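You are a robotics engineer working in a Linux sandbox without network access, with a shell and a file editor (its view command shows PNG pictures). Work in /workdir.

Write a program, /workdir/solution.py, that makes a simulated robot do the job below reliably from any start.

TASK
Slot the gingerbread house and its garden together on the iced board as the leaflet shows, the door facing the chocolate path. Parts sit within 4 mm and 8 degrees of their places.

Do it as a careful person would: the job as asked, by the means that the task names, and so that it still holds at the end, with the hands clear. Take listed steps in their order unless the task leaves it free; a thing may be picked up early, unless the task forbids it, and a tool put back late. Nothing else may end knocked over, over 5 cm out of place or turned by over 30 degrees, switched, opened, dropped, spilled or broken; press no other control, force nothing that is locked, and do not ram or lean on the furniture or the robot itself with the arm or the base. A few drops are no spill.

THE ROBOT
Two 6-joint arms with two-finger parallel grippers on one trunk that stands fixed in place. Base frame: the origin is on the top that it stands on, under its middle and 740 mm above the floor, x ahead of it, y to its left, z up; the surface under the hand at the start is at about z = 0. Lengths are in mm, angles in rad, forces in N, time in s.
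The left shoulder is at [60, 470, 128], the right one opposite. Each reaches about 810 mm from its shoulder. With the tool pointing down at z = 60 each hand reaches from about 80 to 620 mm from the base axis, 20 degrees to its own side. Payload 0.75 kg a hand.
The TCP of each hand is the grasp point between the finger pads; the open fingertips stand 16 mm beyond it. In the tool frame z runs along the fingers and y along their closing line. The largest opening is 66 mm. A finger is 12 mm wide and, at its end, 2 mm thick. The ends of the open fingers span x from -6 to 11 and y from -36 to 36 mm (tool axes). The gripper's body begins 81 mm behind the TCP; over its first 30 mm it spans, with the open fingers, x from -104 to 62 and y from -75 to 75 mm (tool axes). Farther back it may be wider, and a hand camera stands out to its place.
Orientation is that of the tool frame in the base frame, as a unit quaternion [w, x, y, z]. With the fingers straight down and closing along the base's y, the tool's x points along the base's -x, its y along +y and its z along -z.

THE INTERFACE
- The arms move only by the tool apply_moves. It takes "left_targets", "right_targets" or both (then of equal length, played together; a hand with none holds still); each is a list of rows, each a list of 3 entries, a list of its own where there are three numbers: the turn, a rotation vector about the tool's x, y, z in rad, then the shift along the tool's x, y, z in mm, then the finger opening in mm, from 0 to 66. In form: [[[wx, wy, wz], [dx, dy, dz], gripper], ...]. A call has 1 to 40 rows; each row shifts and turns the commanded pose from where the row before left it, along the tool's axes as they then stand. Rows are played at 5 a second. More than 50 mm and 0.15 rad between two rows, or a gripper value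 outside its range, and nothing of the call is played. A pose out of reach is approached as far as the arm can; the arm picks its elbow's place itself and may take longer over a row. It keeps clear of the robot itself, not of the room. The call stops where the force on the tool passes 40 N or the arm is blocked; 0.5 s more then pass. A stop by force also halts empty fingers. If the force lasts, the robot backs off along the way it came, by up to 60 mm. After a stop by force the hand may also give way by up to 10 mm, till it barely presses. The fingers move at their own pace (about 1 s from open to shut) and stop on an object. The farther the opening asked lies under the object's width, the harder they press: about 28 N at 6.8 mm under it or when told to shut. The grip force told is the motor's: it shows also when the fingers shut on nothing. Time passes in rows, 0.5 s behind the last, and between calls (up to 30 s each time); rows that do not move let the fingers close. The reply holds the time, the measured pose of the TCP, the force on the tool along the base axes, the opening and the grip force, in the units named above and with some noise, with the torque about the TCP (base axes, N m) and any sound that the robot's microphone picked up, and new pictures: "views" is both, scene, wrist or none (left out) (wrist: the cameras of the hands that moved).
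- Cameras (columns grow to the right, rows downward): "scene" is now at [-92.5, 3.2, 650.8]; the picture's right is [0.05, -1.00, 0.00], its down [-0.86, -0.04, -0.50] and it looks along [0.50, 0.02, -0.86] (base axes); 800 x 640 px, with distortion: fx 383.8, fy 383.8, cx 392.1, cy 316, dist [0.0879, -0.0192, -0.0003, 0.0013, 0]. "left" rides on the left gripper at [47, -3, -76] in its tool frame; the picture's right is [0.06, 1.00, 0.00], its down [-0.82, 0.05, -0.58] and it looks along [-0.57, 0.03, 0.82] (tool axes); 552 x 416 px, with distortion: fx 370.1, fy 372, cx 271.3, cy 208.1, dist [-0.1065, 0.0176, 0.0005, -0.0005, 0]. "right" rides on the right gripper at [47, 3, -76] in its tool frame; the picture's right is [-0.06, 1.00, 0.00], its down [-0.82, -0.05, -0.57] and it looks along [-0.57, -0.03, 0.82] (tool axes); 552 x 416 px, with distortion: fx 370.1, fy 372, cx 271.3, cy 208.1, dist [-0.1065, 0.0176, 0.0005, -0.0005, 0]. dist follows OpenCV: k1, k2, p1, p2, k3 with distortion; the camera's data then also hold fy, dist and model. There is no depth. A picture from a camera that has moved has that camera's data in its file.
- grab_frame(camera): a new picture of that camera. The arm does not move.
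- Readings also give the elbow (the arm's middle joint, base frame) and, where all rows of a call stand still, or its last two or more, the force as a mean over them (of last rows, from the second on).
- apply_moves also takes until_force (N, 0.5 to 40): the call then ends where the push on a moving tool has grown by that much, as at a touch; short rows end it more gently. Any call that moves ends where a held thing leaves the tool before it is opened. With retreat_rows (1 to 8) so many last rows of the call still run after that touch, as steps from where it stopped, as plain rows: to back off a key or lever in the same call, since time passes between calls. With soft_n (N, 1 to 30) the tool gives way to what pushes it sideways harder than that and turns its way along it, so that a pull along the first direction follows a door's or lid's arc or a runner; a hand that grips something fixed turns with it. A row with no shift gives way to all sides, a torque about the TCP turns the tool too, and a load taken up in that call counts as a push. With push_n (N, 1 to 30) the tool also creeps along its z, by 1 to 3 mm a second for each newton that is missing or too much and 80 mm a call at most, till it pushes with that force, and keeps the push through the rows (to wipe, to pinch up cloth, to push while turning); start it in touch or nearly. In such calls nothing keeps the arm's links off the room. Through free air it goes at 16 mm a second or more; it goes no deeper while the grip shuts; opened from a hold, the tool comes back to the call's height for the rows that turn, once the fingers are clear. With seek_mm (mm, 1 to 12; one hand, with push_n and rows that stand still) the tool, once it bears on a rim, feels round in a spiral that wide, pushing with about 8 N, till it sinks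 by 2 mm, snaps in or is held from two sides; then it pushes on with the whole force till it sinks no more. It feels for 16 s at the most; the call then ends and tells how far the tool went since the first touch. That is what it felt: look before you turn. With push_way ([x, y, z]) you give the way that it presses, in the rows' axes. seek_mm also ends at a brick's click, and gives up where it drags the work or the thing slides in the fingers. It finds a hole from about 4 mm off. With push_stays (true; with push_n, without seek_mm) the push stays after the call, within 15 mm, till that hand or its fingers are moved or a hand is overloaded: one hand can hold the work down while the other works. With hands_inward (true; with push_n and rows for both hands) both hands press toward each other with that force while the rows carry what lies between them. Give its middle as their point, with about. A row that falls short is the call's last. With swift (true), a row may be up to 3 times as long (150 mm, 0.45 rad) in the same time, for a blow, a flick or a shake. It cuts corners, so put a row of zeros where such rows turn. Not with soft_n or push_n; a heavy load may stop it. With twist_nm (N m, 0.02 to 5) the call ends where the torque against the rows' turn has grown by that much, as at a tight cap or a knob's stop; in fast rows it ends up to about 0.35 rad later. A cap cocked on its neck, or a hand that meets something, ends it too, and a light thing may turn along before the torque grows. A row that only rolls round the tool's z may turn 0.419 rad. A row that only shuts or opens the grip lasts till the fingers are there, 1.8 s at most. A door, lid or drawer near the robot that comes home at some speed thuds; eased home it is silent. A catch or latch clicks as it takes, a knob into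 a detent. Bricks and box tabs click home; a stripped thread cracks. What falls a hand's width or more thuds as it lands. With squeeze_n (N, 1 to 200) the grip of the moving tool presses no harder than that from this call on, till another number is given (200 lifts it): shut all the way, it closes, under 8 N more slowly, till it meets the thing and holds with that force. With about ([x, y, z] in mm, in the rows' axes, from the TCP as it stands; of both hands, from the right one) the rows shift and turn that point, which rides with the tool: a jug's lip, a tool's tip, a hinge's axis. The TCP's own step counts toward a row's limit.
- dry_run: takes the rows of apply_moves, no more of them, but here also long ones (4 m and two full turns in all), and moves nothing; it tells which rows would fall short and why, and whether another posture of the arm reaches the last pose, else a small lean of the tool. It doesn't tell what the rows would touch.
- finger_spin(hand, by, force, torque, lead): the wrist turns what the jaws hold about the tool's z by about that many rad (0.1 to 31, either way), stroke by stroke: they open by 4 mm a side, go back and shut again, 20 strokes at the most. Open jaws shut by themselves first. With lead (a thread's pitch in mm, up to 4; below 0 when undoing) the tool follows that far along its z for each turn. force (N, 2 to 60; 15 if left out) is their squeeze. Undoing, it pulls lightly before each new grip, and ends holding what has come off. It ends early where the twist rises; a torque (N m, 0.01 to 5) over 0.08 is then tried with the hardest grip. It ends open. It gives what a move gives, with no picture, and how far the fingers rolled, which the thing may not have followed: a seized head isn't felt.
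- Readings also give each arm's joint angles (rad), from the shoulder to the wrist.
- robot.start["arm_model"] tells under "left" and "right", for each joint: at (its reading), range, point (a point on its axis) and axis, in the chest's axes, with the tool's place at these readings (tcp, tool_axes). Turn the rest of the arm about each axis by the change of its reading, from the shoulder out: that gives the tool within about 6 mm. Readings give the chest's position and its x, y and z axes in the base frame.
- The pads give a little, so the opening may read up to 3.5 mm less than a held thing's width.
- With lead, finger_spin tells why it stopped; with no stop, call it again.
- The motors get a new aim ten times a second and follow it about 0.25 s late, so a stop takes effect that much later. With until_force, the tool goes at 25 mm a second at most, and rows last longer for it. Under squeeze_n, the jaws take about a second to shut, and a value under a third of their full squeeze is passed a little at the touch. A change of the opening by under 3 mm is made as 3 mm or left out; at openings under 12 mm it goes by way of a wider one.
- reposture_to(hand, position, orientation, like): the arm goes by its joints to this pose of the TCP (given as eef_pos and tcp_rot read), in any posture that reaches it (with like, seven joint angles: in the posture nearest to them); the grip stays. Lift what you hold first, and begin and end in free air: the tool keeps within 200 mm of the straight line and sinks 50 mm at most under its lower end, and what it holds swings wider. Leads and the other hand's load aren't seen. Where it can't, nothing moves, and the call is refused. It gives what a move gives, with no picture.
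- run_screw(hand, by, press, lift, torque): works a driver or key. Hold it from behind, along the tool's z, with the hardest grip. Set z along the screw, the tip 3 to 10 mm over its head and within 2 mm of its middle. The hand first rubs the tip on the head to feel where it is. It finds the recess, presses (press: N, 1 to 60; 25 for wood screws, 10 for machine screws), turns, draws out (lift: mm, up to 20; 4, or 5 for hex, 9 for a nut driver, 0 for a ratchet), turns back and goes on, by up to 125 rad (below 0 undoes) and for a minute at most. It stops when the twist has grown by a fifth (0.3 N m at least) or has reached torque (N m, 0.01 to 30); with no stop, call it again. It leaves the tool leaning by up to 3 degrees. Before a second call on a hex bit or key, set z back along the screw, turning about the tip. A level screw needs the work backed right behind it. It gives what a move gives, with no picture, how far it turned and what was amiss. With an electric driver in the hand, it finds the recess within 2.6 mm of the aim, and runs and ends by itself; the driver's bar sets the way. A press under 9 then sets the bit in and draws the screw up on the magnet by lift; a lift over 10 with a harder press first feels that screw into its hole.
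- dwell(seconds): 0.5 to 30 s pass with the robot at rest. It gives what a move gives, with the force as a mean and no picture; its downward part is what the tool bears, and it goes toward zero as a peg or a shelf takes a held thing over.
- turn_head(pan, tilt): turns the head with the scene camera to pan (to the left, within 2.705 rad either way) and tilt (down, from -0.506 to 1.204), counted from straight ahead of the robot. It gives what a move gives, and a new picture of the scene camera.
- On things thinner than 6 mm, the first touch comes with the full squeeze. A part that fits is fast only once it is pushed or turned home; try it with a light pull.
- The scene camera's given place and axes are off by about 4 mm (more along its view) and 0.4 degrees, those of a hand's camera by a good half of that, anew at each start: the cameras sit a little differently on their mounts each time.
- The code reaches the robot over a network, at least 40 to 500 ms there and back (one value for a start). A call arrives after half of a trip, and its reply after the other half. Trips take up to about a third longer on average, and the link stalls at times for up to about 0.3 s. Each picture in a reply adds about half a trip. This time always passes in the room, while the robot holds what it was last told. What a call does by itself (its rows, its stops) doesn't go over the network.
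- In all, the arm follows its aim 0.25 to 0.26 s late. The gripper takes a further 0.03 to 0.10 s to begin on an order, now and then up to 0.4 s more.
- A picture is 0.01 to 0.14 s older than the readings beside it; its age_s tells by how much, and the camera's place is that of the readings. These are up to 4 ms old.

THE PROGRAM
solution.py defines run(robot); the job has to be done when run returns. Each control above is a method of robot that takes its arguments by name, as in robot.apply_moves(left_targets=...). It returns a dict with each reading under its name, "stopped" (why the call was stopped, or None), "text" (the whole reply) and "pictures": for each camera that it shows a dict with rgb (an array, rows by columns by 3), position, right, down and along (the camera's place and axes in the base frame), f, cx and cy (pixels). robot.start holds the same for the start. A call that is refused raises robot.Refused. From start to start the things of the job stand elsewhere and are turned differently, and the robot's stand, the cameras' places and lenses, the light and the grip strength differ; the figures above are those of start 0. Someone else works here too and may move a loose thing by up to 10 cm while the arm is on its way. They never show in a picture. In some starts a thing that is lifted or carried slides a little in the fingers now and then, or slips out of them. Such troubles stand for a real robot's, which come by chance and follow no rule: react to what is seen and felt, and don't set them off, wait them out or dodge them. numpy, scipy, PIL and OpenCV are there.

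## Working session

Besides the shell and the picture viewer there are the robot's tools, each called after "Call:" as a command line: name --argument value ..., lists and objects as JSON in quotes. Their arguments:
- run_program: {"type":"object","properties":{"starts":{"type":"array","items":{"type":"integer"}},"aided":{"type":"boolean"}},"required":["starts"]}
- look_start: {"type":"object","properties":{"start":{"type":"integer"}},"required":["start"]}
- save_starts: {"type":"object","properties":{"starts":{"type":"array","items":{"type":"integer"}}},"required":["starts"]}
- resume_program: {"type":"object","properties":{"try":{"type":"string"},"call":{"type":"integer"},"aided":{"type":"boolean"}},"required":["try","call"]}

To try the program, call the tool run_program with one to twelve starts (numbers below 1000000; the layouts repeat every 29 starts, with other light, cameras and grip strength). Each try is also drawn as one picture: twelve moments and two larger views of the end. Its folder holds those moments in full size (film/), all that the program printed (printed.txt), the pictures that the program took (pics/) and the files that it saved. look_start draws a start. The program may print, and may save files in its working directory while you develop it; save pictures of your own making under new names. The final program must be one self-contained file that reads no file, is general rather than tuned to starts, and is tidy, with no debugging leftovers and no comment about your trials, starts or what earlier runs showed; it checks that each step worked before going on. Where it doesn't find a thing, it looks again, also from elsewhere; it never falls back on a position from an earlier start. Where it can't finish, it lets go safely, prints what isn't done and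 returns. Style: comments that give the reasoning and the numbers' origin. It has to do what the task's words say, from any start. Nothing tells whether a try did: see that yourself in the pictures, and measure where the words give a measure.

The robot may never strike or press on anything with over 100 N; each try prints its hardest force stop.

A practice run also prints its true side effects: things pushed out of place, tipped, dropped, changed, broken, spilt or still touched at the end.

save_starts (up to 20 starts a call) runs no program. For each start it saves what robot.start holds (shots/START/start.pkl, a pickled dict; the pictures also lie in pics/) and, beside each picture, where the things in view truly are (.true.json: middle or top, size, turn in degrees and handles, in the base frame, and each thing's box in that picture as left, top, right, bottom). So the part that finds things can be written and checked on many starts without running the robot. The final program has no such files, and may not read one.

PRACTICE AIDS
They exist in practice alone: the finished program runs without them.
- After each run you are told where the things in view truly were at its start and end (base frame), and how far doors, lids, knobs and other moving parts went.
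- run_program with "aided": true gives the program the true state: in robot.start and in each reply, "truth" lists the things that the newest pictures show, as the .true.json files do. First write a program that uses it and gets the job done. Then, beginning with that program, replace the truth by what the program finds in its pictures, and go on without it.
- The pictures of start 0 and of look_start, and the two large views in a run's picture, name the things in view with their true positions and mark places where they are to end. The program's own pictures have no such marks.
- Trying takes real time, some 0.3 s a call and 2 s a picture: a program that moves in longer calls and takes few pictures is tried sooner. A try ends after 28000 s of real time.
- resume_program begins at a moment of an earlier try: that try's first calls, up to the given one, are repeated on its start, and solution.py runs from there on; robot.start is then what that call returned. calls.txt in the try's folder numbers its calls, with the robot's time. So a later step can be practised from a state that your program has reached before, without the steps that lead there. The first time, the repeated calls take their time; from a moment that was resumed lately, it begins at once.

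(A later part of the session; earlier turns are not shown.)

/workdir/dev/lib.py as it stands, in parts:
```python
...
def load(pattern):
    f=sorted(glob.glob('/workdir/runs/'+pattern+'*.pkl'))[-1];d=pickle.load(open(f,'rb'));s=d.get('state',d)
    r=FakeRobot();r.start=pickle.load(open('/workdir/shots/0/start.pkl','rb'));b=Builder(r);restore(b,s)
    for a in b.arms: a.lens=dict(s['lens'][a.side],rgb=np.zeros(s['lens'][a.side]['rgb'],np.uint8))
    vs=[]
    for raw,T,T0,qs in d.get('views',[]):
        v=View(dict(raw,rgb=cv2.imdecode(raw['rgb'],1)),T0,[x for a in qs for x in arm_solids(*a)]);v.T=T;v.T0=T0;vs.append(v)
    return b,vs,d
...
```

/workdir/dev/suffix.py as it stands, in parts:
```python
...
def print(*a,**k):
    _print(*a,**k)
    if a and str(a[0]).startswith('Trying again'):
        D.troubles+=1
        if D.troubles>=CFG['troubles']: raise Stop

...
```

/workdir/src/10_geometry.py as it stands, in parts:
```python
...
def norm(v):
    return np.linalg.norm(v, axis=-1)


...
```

View /workdir/tmp/m.png

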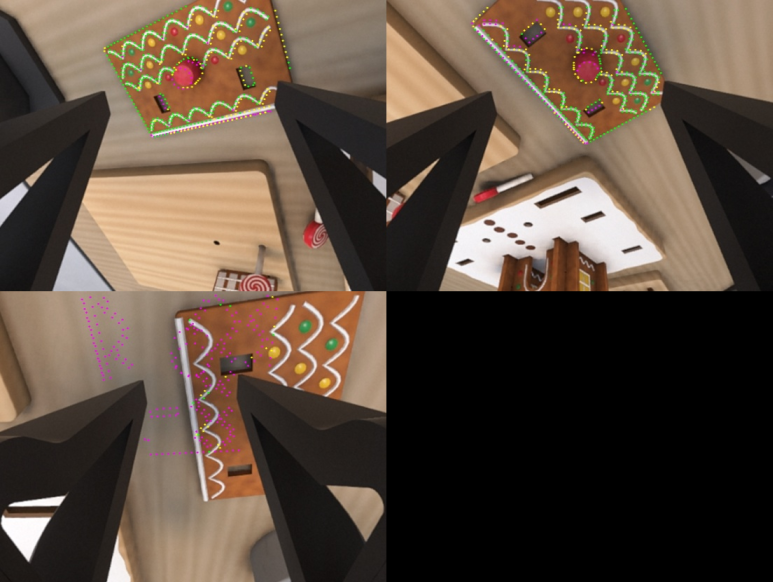

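```bash
cd /workdir && grep -h '!!' runs/073_start65/printed.txt | cut -c1-200; grep -v '^$' runs/073_start65/printed.txt | grep "GRASP" | cut -c1-5,17-80 | tail -3; cat > tmp/g2.py <<'E'
from lib import *
C=pickle.load(open('runs/073_start65/calls.pkl','rb'))
F=np.array([norm(c[7]) for c in C]);print([(C[i][0],C[i][1][0],C[i][7]) for i in np.argsort(-F)[:10]])
print(max(c[8] for c in C[430:] if c[6]>5))
E
./py tmp/g2.py; ls runs/073_start65/film | tr '\n' ' '; ./py -c "
import cv2,glob;im=cv2.imread('runs/073_start65/film.png');print(im.shape);h=im.shape[0];cv2.imwrite('tmp/m.png',cv2.resize(im[int(h*.55):],None,fx=.8,fy=.8,interpolation=cv2.INTER_AREA))"
```

```text
 452   GRASP right w20.0 in 5: from 21.6 to 18.7/7
 619   GRASP right w20.0 in 25: from 21.2 to 18.7/7
 819   GRASP right w20.0 in 5: from 21.4 to 19.1/6
[(787, 'r', [1.3, -0.4, 23.7]), (986, 'r', [-1.9, -9.2, 21.2]), (988, 'r', [2.7, -2.1, 22.1]), (785, 'r', [1.1, 1.1, 21.8]), (786, 'r', [-0.9, 1.3, 21.6]), (23, 'r', [-2.7, -19.2, -8.4]), (475, 'r', [16.4, 13.1, -0.4]), (16, 'l', [-2.4, 19.1, -7.8]), (511, 'r', [15.9, 13.2, -0.4]), (513, 'r', [16.4, 12.4, -0.7])]
7.9
00_0s.png 01_93s.png 02_153s.png 03_364s.png 04_442s.png 05_585s.png 06_799s.png 07_985s.png 08_1325s.png 09_1730s.png 10_1912s.png 11_2011s.png (1000, 1280, 3)
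```

View /workdir/tmp/m.png

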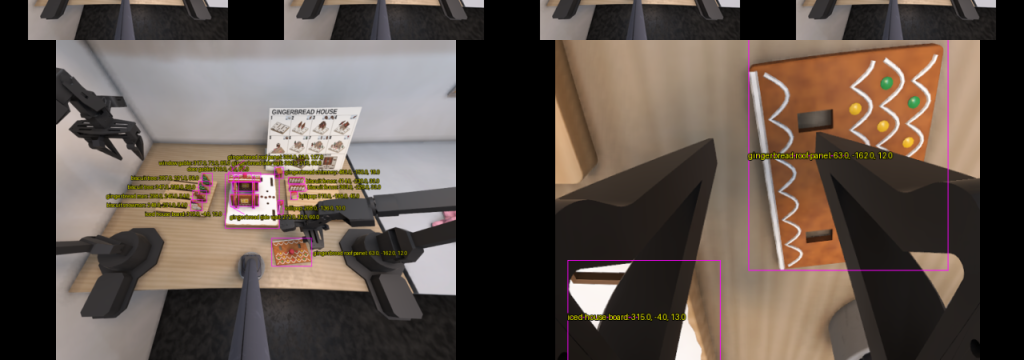

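```bash
cd /workdir && ls && wc -l src/*.py && cat mk.sh && cat sm && cat dev/ed.py && cat dev/suffix.py
```

```text
dev
mk.sh
mx.sh
mx2.sh
pics
pl
py
runs
shots
sm
solution.py
src
start0
tmp
   160 src/10_geometry.py
   311 src/20_shapes.py
    57 src/25_hand.py
   336 src/30_vision.py
   282 src/40_room.py
   189 src/50_arm.py
   307 src/60_plan.py
   263 src/70_team.py
   429 src/80_job.py
  2334 total
#!/bin/bash
# mk.sh final | mk.sh "python dict updates"
cd /workdir; cat src/[1-8]*.py > solution.py
if [ "$1" != final ]; then sed "s/^#CFG/CFG.update($1)/" dev/suffix.py >> solution.py; fi
python3 -c "import ast;ast.parse(open('solution.py').read())"; wc -l solution.py
#!/bin/bash
# sm RUN : summary of the troubles in each start of a run
cd /workdir; for d in runs/$1*; do echo "== $d"; grep -v '^$' $d/printed.txt | grep -E "${P:-Trying|!!|HARD|LOSE|slide|LAY|DRAG|shoved|END|TRUE|finished|Error|File|Giving}" | cut -c1-${W:-260} | tail -${N:-40}; done
def sub(f,a,b,n=1):
    import glob
    f=glob.glob('/workdir/src/%s*'%f)[0] if f.isdigit() else '/workdir/'+f
    s=open(f).read();assert a in s,(f,a);assert n!=1 or s.count(a)==1,('several',f,a)
    open(f,'w').write(s.replace(a,b))
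def between(f,a,b,new):
    import glob
    f=glob.glob('/workdir/src/%s*'%f)[0] if f.isdigit() else '/workdir/'+f
    s=open(f).read();i=s.index(a);j=s.index(b,i+1) if b else len(s)
    open(f,'w').write(s[:i]+new+s[j:])


# ---- development only
import pickle,time,glob,os,sys,traceback
np.set_printoptions(suppress=True,linewidth=220,precision=1)
CFG=dict(stop_after=None,troubles=4,skip=(),verbose=1)
#CFG
class D: n=0;t=0;t0=time.time();truth=None;depth=0;k=0;shots=[];calls=[]
def P(*a): print('%4d %4.0f %4.0fs'%(D.n,D.t,time.time()-D.t0),' '*D.depth,*a,flush=True)
_call=Arm.call
def call(self,control,**k):
    r=_call(self,control,**k);D.n+=1;D.t=r['t'];D.last=r
    if r.get('truth') and r['pictures']: D.truth=r['truth']['things'] if isinstance(r['truth'],dict) else r['truth']
    D.calls.append((D.n,self.side,control.__name__,self.q.copy(),self.motors.copy(),self.aim.copy(),self.gap,r[self.side+'_ft_force'],self.squeeze))
    if self.load and self.squeeze>19 and not getattr(self,'hard',0): P('HARD',self.side,self.gap,self.squeeze)
    self.hard=self.squeeze>19
    if r['stopped'] or 'heard' in r['text'] or 'out of reach' in r['text']: P('!!',self.side,r['stopped'],[l for l in r['text'].split('\n') if 'heard' in l or 'reach' in l],r[self.side+'_ft_force'])
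    return r
Arm.call=call
KEY={'wall':'side wall','man':'gingerbread man'}
def vs_truth(part):
    if not D.truth: return ''
    c=[t for t in D.truth if KEY.get(part.name,part.name) in t['name']]
    if not c: return 'no truth'
    t=min(c,key=lambda t:norm(t['centre']-part.middle()))
    return 'est-true %s tilt %.0f/%.0f yaw %.0f/%.0f'%(part.middle()-t['centre'],np.degrees(np.arccos(part.T[2,2])),t['tilt'],np.degrees(np.arctan2(part.T[1,0],part.T[0,0])),t['yaw'])
def draw(view,things,others):
    im=view.rgb.copy()
    for t in things:
        m=view.visible_marks(t,others)
        if not len(m): continue
        uv,n,_=view.edges(m,t.T);off,cl=view.match(m,uv,n,2)
        for p,o,c in zip(uv,off,cl):
            cv2.circle(im,tuple(np.round(p*8).astype(int)),6,(0,255,0) if c>0 and abs(o)<.8 else (255,255,0) if c>0 else (255,0,255),-1,cv2.LINE_AA,3)
    return im
def state(b):
    r=b.room;fit_=[r.board,r.leaflet,r.rack,r.tray];pl=list(itertools.chain(*r.steps));owners=[None]+fit_+b.arms
    return dict(t=D.t,n=D.n,fit=[(f.T,f in r.fittings) for f in fit_],seat=b.scene_seat,lens={a.side:dict(a.lens,rgb=a.lens['rgb'].shape) for a in b.arms},
        parts=[(p.local,[o is p.parent for o in owners].index(True),p.known,pl.index(p.place) if p.place else None) for p in r.parts],
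        arms=[dict({k:getattr(a,k) for k in 'offset camera mount opening grip margin aim band q T gap squeeze motors'.split()},load=r.parts.index(a.load) if a.load else None) for a in b.arms],
        extra={k:v for k,v in b.__dict__.items() if isinstance(v,(int,float,bool,set))})
def restore(b,s):
    r=b.room;fit_=[r.board,r.leaflet,r.rack,r.tray];pl=list(itertools.chain(*r.steps));owners=[None]+fit_+b.arms
    for f,(T,k) in zip(fit_,s['fit']): f.T=T
    r.fittings=[f for f,(T,k) in zip(fit_,s['fit']) if k];b.scene_seat=s['seat'];r.put_in_order()
    for p,(l,o,k,i) in zip(r.parts,s['parts']):
        p.parent,p.local,p.known,p.place=owners[o],l,k,None if i is None else pl[i]
        if i is not None: pl[i].part=p
    for a,d in zip(b.arms,s['arms']):
        a.__dict__.update(d);a.load=None if d['load'] is None else r.parts[d['load']]
    pass
def keep(tag,views,things,**more):
    b=D.b;D.k+=1;name='dbg/%04d_%03d_%s'%(D.n,D.k,tag.replace(' ','_'))
    if not views: return
    ims=[draw(v,things,b.room.things()) for v in views];h=max(i.shape[0] for i in ims)
    cv2.imwrite(name+'.jpg',np.hstack([cv2.copyMakeBorder(i,0,h-i.shape[0],0,0,0) for i in ims])[...,::-1])
    pickle.dump(dict(state=state(b),views=[(v.raw,v.T,v.T0,v.qs) for v in views],truth=D.truth,**more),open(name+'.pkl','wb'))
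_view=Team.view
def view(self,picture,T):
    v=_view(self,picture,T);v.T0=T;v.qs=[(a.side,a.q,a.gap) for a in self.arms]
    v.raw=dict(picture,rgb=cv2.imencode('.png',picture['rgb'])[1]);return v
Team.view=view
def wrap(cls,name,before=None,after=None,indent=True):
    f=getattr(cls,name) if cls else globals()[name]
    def g(*a,**k):
        x=before(*a,**k) if before else None
        D.depth+=indent
        try: r=f(*a,**k)
        finally: D.depth-=indent
        if after: after(r,x,*a,**k)
        return r
    if cls: setattr(cls,name,g)
    else: globals()[name]=g
def dT(A,B,p):
    d=drift(A@inverse(B),p);return '%s %s'%(d[:3],d[3:]/DEG)
def sup(views,p): return ' '.join('%.2f/%d'%v.support(p,D.b.room.things()) for v in views)
def a_pin(r,x,b,views,part,*a):
    P('pin',part.name,r,'' if r and sys._getframe(2).f_code.co_name=='measure' else sup(views,part),'moved',dT(part.T,x,part.middle()),vs_truth(part));keep('pin_'+part.name,views,[part],before=x,part=b.room.parts.index(part),args=a)
wrap(Team,'pinpoint',lambda b,v,p,*a:p.T,a_pin)
def a_meas(r,x,b,views,part,place,*a):
    r and P('measured',sup(views,part),'board',sup(views,b.room.board),'off goal',dT(part.T,place.goal(b.room.board),apply(part.T,place.point)),'miss %.1f %.1f'%place.miss(part,b.room.board),'cams',*['%.1f'%norm(drift(v.T@inverse(v.T0),part.middle())[:3]) for v in views])
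wrap(Builder,'measure',None,a_meas)
def a_fp(r,x,room,views,part,near,*a):
    P('find',part.name,'%.2f'%r,part.middle(),vs_truth(part),'%.0fs'%(time.time()-x))
    if r>.35: keep('find_'+part.name,views,[part],near=near)
wrap(Room,'find_part',lambda *a:time.time(),a_fp)
wrap(Room,'find_fitting',None,lambda r,x,room,v,t:P('fitting',t.name,r,t.T[:2,3],'%.1f'%(turn_of(t.T)[2]/DEG),'%.2f/%d'%v.support(room.group(t)[0],room.group(t)[1])))
wrap(Room,'lose',lambda room,p:sys._getframe(2).f_code.co_name not in('note','pick') and P('LOSE',p.name),None,0)
def a_adj(r,x,b,s,g):
    if len(s)%6==0:
        res=np.array([drift(forward(a.side,m+a.offset)@a.camera@seen@inverse(b.room.board.T),b.room.board.middle()) for a,m,seen,w in s])
        P('calib',*[(1000*a.offset,drift(inverse(a.mount)@a.camera,0*X)*np.repeat([1,1000],3)) for a in b.arms],'res',res.std(0)*np.repeat([10,1000],3),b.room.board.T[:2,3])
wrap(Team,'adjust',None,a_adj)
wrap(Team,'identify',lambda b,s:P('identify at',s))
wrap(Room,'seek_fitting',None,lambda r,x,room,v,t,*a:len(v)>1 and (P('seek',t.name,r,t.T[:2,3],sup(v,room.group(t)[0])),keep('seek',v,[p for p in room.parts if p.parent is t])))
def g2s(g): return '%s w%.0f z%s b%d'%(apply(g['T'],PINCH).round(),g['width'],g['T'][:3,2],g['back'])
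wrap(None,'find_route',lambda *a:time.time(),lambda r,x,room,part,*a:P('route',part.name,r.side,'%.1f'%r.cost,g2s(r.grip) if r.side else '','' if r.target in (None,a[0]) else ('via',r.target.flat,(room.board.T@r.target.T)[:3,3]),'%.0fs'%(time.time()-x)))
wrap(Builder,'take',lambda b,a,p,g:P('TAKE',a.side,p.name,g2s(g)))
wrap(Builder,'insert',lambda b,a,p:P('INSERT',a.side,p.name,p.T[:3,3]))
wrap(Team,'misplaced',None,lambda r,x,b,v:(P('overview',*['%s %.2f/%d'%(p.name[:3],*s) for p in b.room.parts if p.known and not p.holder() for s in [v.support(p,b.room.things())] if s[1]>20 and s[0]<.4]),r and keep('over',[v],r)))
wrap(Builder,'inspect',lambda b:P('INSPECT'))
wrap(Arm,'grasp',lambda a,w:D.n,lambda r,x,a,w:P('GRASP',a.side,'w%.1f in %d: from %.1f to %.1f/%.0f'%(w,D.n-x,[c[6] for c in D.calls if c[1]==a.side][-3],a.gap,a.squeeze)))
wrap(Builder,'recover',lambda b:P('RECOVER'))
wrap(Arm,'slide',lambda a,g,p,w,*r:(D.n,a.miss(g,p)@w),lambda r,x,a,g,p,w,*_:(CFG['verbose'] or r>1.5) and P('slide',a.side,'%.0f in %d, short %.1f, aside %.1f'%(x[1],D.n-x[0],r,norm(np.cross(a.miss(g,p),w))),'f',D.last[a.side+'_ft_force']))
wrap(Arm,'settle',lambda *a:D.n,lambda r,x,a,g,p,w:CFG['verbose'] and P('settle',a.side,D.n-x,a.miss(g,p),'%.1f'%(norm(turn_of(inverse(a.T)@g))/DEG)))
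wrap(Arm,'travel',lambda *a:D.t,lambda r,x,a,path:CFG['verbose']>1 and P('travel',a.side,len(path),a.T[:3,3],'err',a.miss(forward(a.side,path[-1]),0*X),'%.0fs'%(D.t-x)))
wrap(Arm,'set_opening',lambda a,o:(a.opening,a.gap,a.squeeze),lambda r,x,a,o:(x[0]==0 and o) and P('shut' if o==0 else 'open',a.side,'from %.1f/%.0f to %.1f/%.0f'%(*x[1:],a.gap,a.squeeze)))
wrap(Descent,'corner_first',lambda w,a,t:P('corner first %.1f'%t))
wrap(Arm,'rezero',lambda a:a.aim,lambda r,x,a:a.aim is x and P('!! rezero refused'))
class Stop(Exception): pass
def b_adv(b,*a,**k):
    pickle.dump(state(b),open('state_%04d.pkl'%D.n,'wb'))
    if CFG['stop_after'] is not None and sum(p.place is not None for p in b.room.parts)>=CFG['stop_after']: raise Stop
wrap(Builder,'carry',b_adv,None,0)
wrap(Builder,'lay_down',lambda b,a:P('LAY DOWN',a.side))
wrap(Builder,'shove_tray',lambda b,p:P('SHOVE',p.middle()),lambda r,x,b,p:P('shoved',r,b.room.tray.T[:2,3]))
wrap(None,'find_drag',None,lambda r,x,room,p:P('DRAG',p.middle(),r and (r[0],r[1][:3,2],r[2])))
wrap(Builder,'find_in_hand',lambda b,a:a.load.T,lambda r,x,b,a:P('in hand',r,dT(a.load.T,x,a.T[:3,3])))
_print=print;D.troubles=0
def print(*a,**k):
    _print(*a,**k)
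    if a and str(a[0]).startswith('Trying again'):
        D.troubles+=1
        if D.troubles>=CFG['troubles']: raise Stop

def run(robot):
    os.makedirs('dbg',exist_ok=True)
    if robot.start['t']>0:
        for f in sorted(glob.glob('/workdir/runs/*/state_*.pkl'))[::-1]:
            s=pickle.load(open(f,'rb'))
            if abs(s['t']-robot.start['t'])<.01 and norm(s['arms'][0]['motors']-read_joints(robot.start,'left'))<.01: break
        else: print('no state');return
        robot.start['pictures']={k:dict(v,rgb=np.zeros(v['rgb'],np.uint8)) for k,v in s['lens'].items()}
    b=D.b=Builder(robot)
    if robot.start['t']>0:
        print('restored',f);restore(b,s);D.n=s['n'];_s=b.survey
        b.begin=lambda:None
        def once(): b.survey=_s
        b.survey=once
    _f=b.fill;b.fill=lambda p:p.name in CFG['skip'] or _f(p)
    try: b.build();b.withdraw()
    except Stop: pass
    except Exception: print('\n'.join(l for l in traceback.format_exc().split('\n') if '~' not in l and 'in g' not in l and 'r=f' not in l))
    for pl in itertools.chain(*b.room.steps): print('END',pl.name,pl.part and '%.1f %.1f'%pl.miss(pl.part,b.room.board),end='; ')
    try:
        for pan in (0,): b.overview(pan)
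        t=next(t for t in D.truth if 'iced' in t['name']);B=level(*t['centre'][:2],0,t['yaw']);print('\nTRUE',end=' ')
        for pl in itertools.chain(*b.room.steps):
            m=apply(B@pl.T,KINDS[pl.name].shape.middle());c=[t['centre']-m for t in D.truth if KEY.get(pl.name,pl.name) in t['name']]
            e=min(c,key=norm) if c else None;print(pl.name[:4],'?' if e is None else '%.1f'%norm(e) if norm(e)<2 else B[:3,:3].T@e,end='; ')
    except Exception as e: print(repr(e))
    print();P('finished');pickle.dump(D.calls,open('calls.pkl','wb'));print('\n'*3000)
```

```bash
cd /workdir && cat src/80_job.py | sed -n 1,330p
```

```text
# --------------------------------------------------------------------------- building

IN_HAND = (3, 1.5, 3), (3, 5, 3)        # mm and degrees by which a part may have moved in the fingers
DRAG_PRESS = 3.0                        # N; some tens of times the weight of what is dragged
HOPS = [(0, 0), (0, 0), (0, 1.5), (0, -1.5), (1.5, 0), (-1.5, 0)]     # mm aside for each try at a slot


class Descent:
    """A held part's way down into its place, by the latest measure of both."""

    def __init__(self, arm, place, board):
        self.arm, self.part, self.place, self.board = arm, arm.load, place, board
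        self.up, self.top = place.up(place.goal(board)), place.depth + HOVER
        self.brink = min(self.top - 6, place.entry + 12)        # the height at which it is lined up

    def point(self):
        return apply(self.part.local, self.place.point)

    def tool(self, height, move=np.eye(4)):
        """The tool's pose with the part so high over its place, and moved so in its own axes."""
        return shift(height * self.up) @ self.place.goal(self.board) @ move @ inverse(self.part.local)

    def miss(self):
        return self.arm.miss(self.tool(0), self.point())

    def rise_to(self, height):
        self.arm.slide(shift((height + self.miss() @ self.up) * self.up) @ self.arm.T, self.point(), self.up, 7)

    def sink(self, height, move):
        return self.arm.slide(self.tool(height, move), self.point(), -self.up, 5, self.place.entry - height)

    def straight(self, aside):
        self.arm.settle(self.tool(self.brink, aside), self.point(), self.up)
        self.sink(0, aside)

    def corner_first(self, aside, tilt):
        """A slot leaves 0.5 mm at each end. A long foot that meets the bevel there swings in the fingers toward
        that end and jams. So the low corner goes 4 mm below the bevel, 2.5 mm from its end, and then up against it."""
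        arm, point, height = self.arm, self.point(), SLOT_DEPTH - BEVEL
        sense, drop = np.sign(tilt), self.part.kind.foot / 2 * np.sin(abs(tilt) * DEG)
        short, long = (aside @ shift(along * sense * X) @ spin(Y, tilt) for along in (-2, 1.5))
        arm.settle(self.tool(self.brink, short), point, self.up)
        if arm.slide(self.tool(height, short), point, -self.up, 5, BEVEL + drop) > 2.5:
            return
        arm.slide(self.tool(height, long), point, sense * self.place.goal(self.board)[:3, 0], 3)
        # As the part comes level the hand turns on by 3 mm at the foot, which keeps the corner against that end.
        pinch = apply(inverse(self.part.local), PINCH)
        swing = shift(pinch) @ pose(rot(Y, -3 * sense / pinch[2])) @ shift(-pinch)
        level = aside @ shift(0.5 * sense * X) @ swing
        ends = solve_joints(arm.side, np.array([self.tool(height, long), self.tool(4, level)]))
        for q in np.linspace(*ends, int(extent(arm.side, *ends)[1] / (2 * DEG)) + 2)[1:]:
            arm.nudge(forward(arm.side, q), point, self.up, 0)
        self.sink(0, level)
        self.part.T = self.part.T @ inverse(swing)


class Builder(Team):
    """Takes parts and slots them in."""

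    def stand_off(self, arm, tool, least, opening, solids):
        """How far back along its axis the hand begins or ends a straight run to tool:
        least mm, or up to 42 more where that is farther from other things."""
        backs = least + np.arange(0, 43, 6)
        q = solve_joints(arm.side, tool @ shift(np.outer(-backs, Z)))
        gap = np.where(joint_room(q) > 0, clearance(arm.side, q, opening, solids), -FAR)
        passable = np.minimum.accumulate(gap) >= min(gap[0], 6) - 1
        return backs[np.argmax(np.minimum(gap, 22) * passable - 99 * ~passable)]

    def opening_for(self, arm, part, grip):
        """As wide as the neighbours allow, so that the fingers pass the part with room to spare."""
        q = solve_joints(arm.side, part.T @ grip["T"] @ shift(np.outer([0, -0.5, -1], grip["back"] * Z)))
        solids = self.obstacles(arm, part)
        options = np.minimum(grip["width"] + SPARE + np.array([0, 3, 6, 10]), 66)
        gap = np.array([clearance(arm.side, q, opening, solids).min() for opening in options])
        return options[np.argmax(np.minimum(gap, (options - grip["width"]) / 2) + options / 100)]

    def take(self, arm, part, grip):
        """Looks at a resting part from close by, grips it and lifts it."""
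        room, tool = self.room, part.T @ grip["T"]
        self.make_way(arm, solve_joints(arm.side, np.array([tool, shift(lift_of(part)) @ tool])))
        opening = self.opening_for(arm, part, grip)
        back = self.stand_off(arm, tool, grip["back"], opening, self.obstacles(arm))
        self.go(arm, solve_joints(arm.side, tool @ shift(-back * Z)), opening)
        views = [self.look(arm)]
        if part.parent in (room.rack, room.tray):
            room.refit(views, part.parent)
        if not self.pinpoint(views, part, shift(part.middle()), (2.5, 2.5, 1), 2.5):
            room.lose(part)
            raise Trouble(f"the {part.name} is not where it was")
        # Beside a flat part the fingertips go right down to the ground, and may well meet it early.
        flat = part.kind.lies(part.T)
        tool = shift(-1.5 * flat * Z) @ part.T @ grip["T"]
        way, lift, arm.grip = tool[:3, 2], lift_of(part), grip
        arm.settle(tool @ shift(-back * Z), PINCH, way)
        if arm.slide(tool, PINCH, way, 10, grip["back"] - 8) < 4 + 5 * flat:
            arm.grasp(grip["width"])
        if not grip["width"] - 4.5 < arm.gap < grip["width"] + 3:
            arm.set_opening(opening)
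            self.back_off(arm)
            raise Trouble(f"the fingers missed the {part.name}")
        room.pick(part, arm)
        if arm.slide(shift(lift) @ arm.T, PINCH, unit(lift), 7) > 6:
            self.let_go(arm)
            raise Trouble(f"the {part.name} does not come free")

    def let_go(self, arm):
        part, arm.load = arm.load, None
        self.room.note(part)
        grip = arm.grip.copy()
        grip["T"] = inverse(part.T) @ arm.T
        arm.set_opening(self.opening_for(arm, part, grip))
        self.back_off(arm)

    def back_off(self, arm):
        """Draws the open fingers straight back from a part."""
        back = self.stand_off(arm, arm.T, arm.grip["back"], arm.opening, self.obstacles(arm))
        arm.slide(arm.T @ shift(-back * Z), PINCH, -arm.T[:3, 2], 10)
        arm.grip = None

    def measure(self, views, part, place, frame, shifts, turns):
        """Finds the part and those it sits on, all relative to the board as the same pictures show it.
        A camera that does not see the board may be some mm astray, so it is first lined up by the part."""
        room, anchors = self.room, [anchor.part for anchor, _ in place.anchors]
        firm = [view for view in views if self.register(view)] or list(views)
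        doubts = [camera_doubt(view) for view in firm] + [Doubt(a, shift(a.middle()), 0.7, 0.7) for a in anchors]
        if anchors:
            fit(firm, [room.board] + anchors, room.things(), doubts)
        if not self.pinpoint(firm, part, frame, shifts, turns):
            return False
        for view in [view for view in views if view not in firm]:
            seen = Thing(part.name, part.shape, part.T)
            if locate([view], seen, room.things(part), Doubt(seen, shift(part.middle()), 3, 0.7)) > FOUND:
                view.T = shift(part.middle() - seen.middle()) @ view.T
                firm.append(view)
                doubts.append(Doubt(view, view.T, 3, 0.3))
        fit(firm, [part, room.board] + anchors, room.things(), doubts + [Doubt(part, frame, shifts, turns)])
        return True

    def watch(self, arm, part, place, count, keep_clear, shifts, turns):
        """Measures a part at its place by this hand's picture and count of the other hand's, or more if need be."""
        landmarks = [self.room.board] + [anchor.part for anchor, _ in place.anchors]
        frame = arm.T @ shift(PINCH) if arm.load else shift(part.middle())
        views = [self.look(arm)]
        for more in (count, 1, 1):
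            views = self.observe(self.other(arm), part, more, landmarks, views, keep_clear)
            if self.measure(views, part, place, frame, shifts, turns):
                return
        raise Trouble(f"the {part.name} is not seen where it should be")

    def tilt_for(self, way):
        """The tilt in degrees, to the roomier side, that puts the corners of a long foot
        up to 8.6 mm apart in height; 0 where the part is to go in straight."""
        arm, part, place = way.arm, way.part, way.place
        pinch = apply(inverse(part.local), PINCH)
        if place.flat or place.anchors or part.kind.foot < 40 or arm.grip["width"] != 8 or pinch[2] < 25:
            return 0
        tilts = np.array([-1, 1]) * min(8.6 / part.kind.foot / DEG, 8)
        q = solve_joints(arm.side, way.tool(SLOT_DEPTH - BEVEL, spin(Y, tilts)))
        space = np.minimum(clearance(arm.side, q, arm.gap, solids_of(self.room.things(part))), 100 * joint_room(q) + 6)
        return tilts[space.argmax()] * (space.max() > 1)

    def insert(self, arm, place):
        """Holds the part over its place, has the other hand look at it from two sides, and lowers it."""
        room, part = self.room, arm.load
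        goal = place.goal(room.board)
        costs = place_costs(arm.side, part.kind, goal, place, arm.held_by(), solids_of(room.things(part)), 0.06)
        if np.isinf(costs).all():
            raise Trouble(f"the {part.name} cannot be put there by this grip")
        part.T = part.T @ part.kind.turns[costs.argmin()]
        way = Descent(arm, place, room.board)
        tilt = self.tilt_for(way)
        course = solve_joints(arm.side, np.array([way.tool(way.top), way.tool(0), way.tool(way.brink, spin(Y, tilt)),
                                                  way.tool(0) @ shift(-(arm.grip["back"] + 30) * Z)]))
        self.make_way(arm, course)
        self.go(arm, course[0])
        sweep = [solid for q in course[1:] for solid in arm_solids(arm.side, q, arm.gap + 17)] + part.solids(goal)
        self.watch(arm, part, place, 2, sweep, *IN_HAND)
        try:
            entered = False
            for attempt, hop in enumerate(HOPS):
                aside = shift(np.r_[hop, 0] * (not place.flat))
                if entered:
                    way.sink(0, np.eye(4))
                elif tilt and attempt % 2 == 0:
                    way.corner_first(aside, tilt)
                else:
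                    way.straight(aside)
                self.watch(arm, part, place, 1, sweep, 1.5, 3)
                short = way.miss() @ -way.up
                if short < 2 and norm(way.miss()) < (4 if place in room.places else 8):
                    break
                # Once it has entered, it may only have slid in the fingers.
                entered = not entered and short < place.entry - 4 and arm.askew(way.tool(0)) < 3.5
                if not entered:
                    way.rise_to(way.brink)
                    self.watch(arm, part, place, 2, sweep, 1.5, 3)
            else:
                raise Trouble(f"the {part.name} does not go in")
        except Trouble:
            way.rise_to(way.top)
            raise
        self.let_go(arm)
        if not self.measure([self.look(arm), self.look(self.other(arm))], part, place, shift(part.middle()), 1.5, 2):
            room.lose(part)
            raise Trouble(f"the {part.name} did not stay where it was put")
        room.note(part)

    def find_in_hand(self, arm):
        """Seeks the held part however it may have swung about the pinch, and tells if it was seen."""
        part, pinch = arm.load, arm.T @ shift(PINCH)
        views = self.observe(self.other(arm), Part(part.name, part.T), 2, views=[self.look(arm)], distances=(200, 260))
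        moves = shift(grid(np.arange(-12, 13, 4), [0], np.arange(-12, 25, 4)))[:, None] @ spin(Y, np.arange(0, 360, 6))
        rolls = spin(Z, np.arange(0, 180, 30) if part.name == "lollipop" else [0])
        poses = ((pinch @ moves @ inverse(pinch) @ part.T).reshape(-1, 1, 4, 4) @ rolls).reshape(-1, 4, 4)
        before = part.T
        seen = hunt(views, part, self.room.things(part), poses, 2.5, 5, np.inf) > 0.5
        part.T = part.T if seen else before
        return seen

    def lay_down(self, arm):
        """Lowers whatever the hand holds till it touches open table, and lets go."""
        solids = self.obstacles(arm)
        spots = grid(np.arange(110, 540, 25), np.arange(-360, 361, 30), [30])
        free = gaps(spots[:, None], 50, solids + FURNITURE[1:] + SHOULDER_ZONES)
        tools = pose(rot(Z, np.arange(4) * np.pi / 2) @ np.diag([-1., 1, -1]), spots[:, None] + 110 * Z)
        high, low = (solve_joints(arm.side, shift(-down * Z) @ tools).reshape(-1, 6) for down in (0, 120))
        cost = norm((high - arm.q) * LEVER) / 50 - np.repeat(free, 4)
        best = np.argmin(np.where(np.minimum(joint_room(high), joint_room(low)) > 0.05, cost, np.inf))
        self.go(arm, high[best])
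        arm.slide(forward(arm.side, low[best]), PINCH, -Z, 5)
        self.room.lose(arm.load)
        arm.load = arm.grip = None
        arm.set_opening(66)
        arm.travel([arm.q, high[best]])

    def drag(self, part):
        """Frees a lying part that no grip gets at: the shut fingertips press on it and draw it into the open."""
        plan = find_drag(self.room, part)
        if plan is None:
            return False
        side, tool, stroke = plan
        arm, down = self.arms[side == "right"], tool[:3, 2]
        spot = apply(part.T, part.kind.spot)
        self.go(arm, solve_joints(side, tool @ shift(-50 * Z)), 30)
        if self.pinpoint([self.look(arm)], part, shift(part.middle()), (2.5, 2.5, 1), 2.5):
            tool = shift(apply(part.T, part.kind.spot) - spot) @ tool
            arm.set_opening(0)
            arm.settle(tool @ shift(-50 * Z), PINCH, down)
            arm.slide(tool, PINCH, down, 8, 22)
            path = solve_joints(side, shift(np.linspace(0, stroke, int(norm(stroke) / 30) + 2)) @ arm.T)
            try:
                arm.travel(path, push_n=DRAG_PRESS, push_way=(-arm.T[2, :3]).tolist())
            finally:
                arm.travel([arm.q, solve_joints(side, shift(50 * Z) @ arm.T)])
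                arm.rezero()
        self.room.lose(part)
        return True

    def shove_tray(self, part):
        """Frees a part that is wedged beside the tray: the shut fingertips push the tray 30 mm away from it.
        That is done once each way at most, so the tray stays within the 50 mm that the task allows."""
        tray, box = self.room.tray, self.room.tray.shape.solids[0][0]
        beside = (apply(inverse(tray.T), part.middle()) - box.middle)[:2]
        axis = np.argmax(np.abs(beside) - box.half[:2])
        if axis in self.shoved or not -10 < abs(beside[axis]) - box.half[axis] < 40:
            return False
        arm, way, along = self.arms[1], -np.sign(beside[axis]) * tray.T[:3, axis], tray.T[:3, 1 - axis]
        # The tips go 7 mm below the tray's top, 8 mm from its edge; the nearer its middle, the less it turns.
        offset, lean, roll = grid(np.arange(-90, 91, 10), [0, 10, 20], [0, 180]).T
        edge = apply(tray.T, box.middle) - (box.half[axis] + 8) * way + 2 * Z
        frames = pose(axes_from(-Z - np.outer(np.tan(lean * DEG), way), along), edge + np.outer(offset, along))
        tools = frames @ spin(Z, roll) @ shift(-FINGER_TIP.mean(0))
        starts, solids = tools @ shift(-50 * Z), solids_of(self.room.things())
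        q = solve_joints(arm.side, np.array([starts, tools, shift(36 * way) @ tools]))
        gap = np.minimum(clearance(arm.side, q[0], 0, solids), clearance(arm.side, q[1], 0, solids))
        merit = np.where((joint_room(q) > 0.05).all(0) & (gap > 0), np.minimum(gap, 4) - np.abs(offset) / 40, -np.inf)
        if np.isinf(merit).all():
            return False
        best = merit.argmax()
        self.go(arm, q[0, best], 0)
        down = tools[best, :3, 2]
        arm.settle(starts[best], PINCH, down)
        if arm.slide(tools[best], PINCH, down, 8, 18) < 3:
            self.shoved.add(axis)
            start = arm.T
            arm.travel(solve_joints(arm.side, shift(np.linspace(0, 36 * way, 5)) @ start))
            part.ride(None)
            tray.T = shift((-arm.miss(start, PINCH) @ way - 4) * way) @ tray.T
            arm.slide(shift(-4 * way) @ arm.T, PINCH, -way, 4)
        arm.slide(arm.T @ shift(-60 * Z), PINCH, -down, 10)
        self.room.lose(part)
        return True

    def carry(self, place, parts, aside=False):
        """Takes the handiest of these parts one leg along its route to the place."""
        held = [arm.load for arm in self.arms if arm.load]
        routes = [(find_route(self.room, part, place, aside), part) for part in held or parts]
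        route, part = min(routes, key=lambda option: option[0].cost, default=(NO_ROUTE, None))
        if route is NO_ROUTE:
            if held:
                self.lay_down(part.holder())
            elif not any(self.drag(part) or self.shove_tray(part) for part in parts if part.kind.lies(part.T)):
                raise Trouble(f"no {place.name} can be brought to its place")
            return self.survey()
        arm = self.arms[route.side == "right"]
        if not held:
            self.take(arm, part, route.grip)
        self.insert(arm, route.target)

    def recover(self):
        """Gets the hands out of wherever they stopped and looks at everything anew."""
        for arm in self.arms:
            if arm.load:
                arm.rest(5)
                if arm.gap < arm.grip["width"] / 2:
                    self.room.lose(arm.load)
                    arm.load = None
            if arm.grip is not None and not arm.load:
                arm.set_opening(min(max(arm.opening, arm.grip["width"] + SPARE), 66))
                self.back_off(arm)
        self.find_fittings()
        for arm in self.arms:
            if arm.load and not self.find_in_hand(arm):
                self.lay_down(arm)
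        self.survey()

    def persist(self, finished, step):
        """Repeats a step till its aim is reached or it has gone wrong four times, and ends with empty hands."""
        troubles, upset = 0, False
        for _ in range(12):
```

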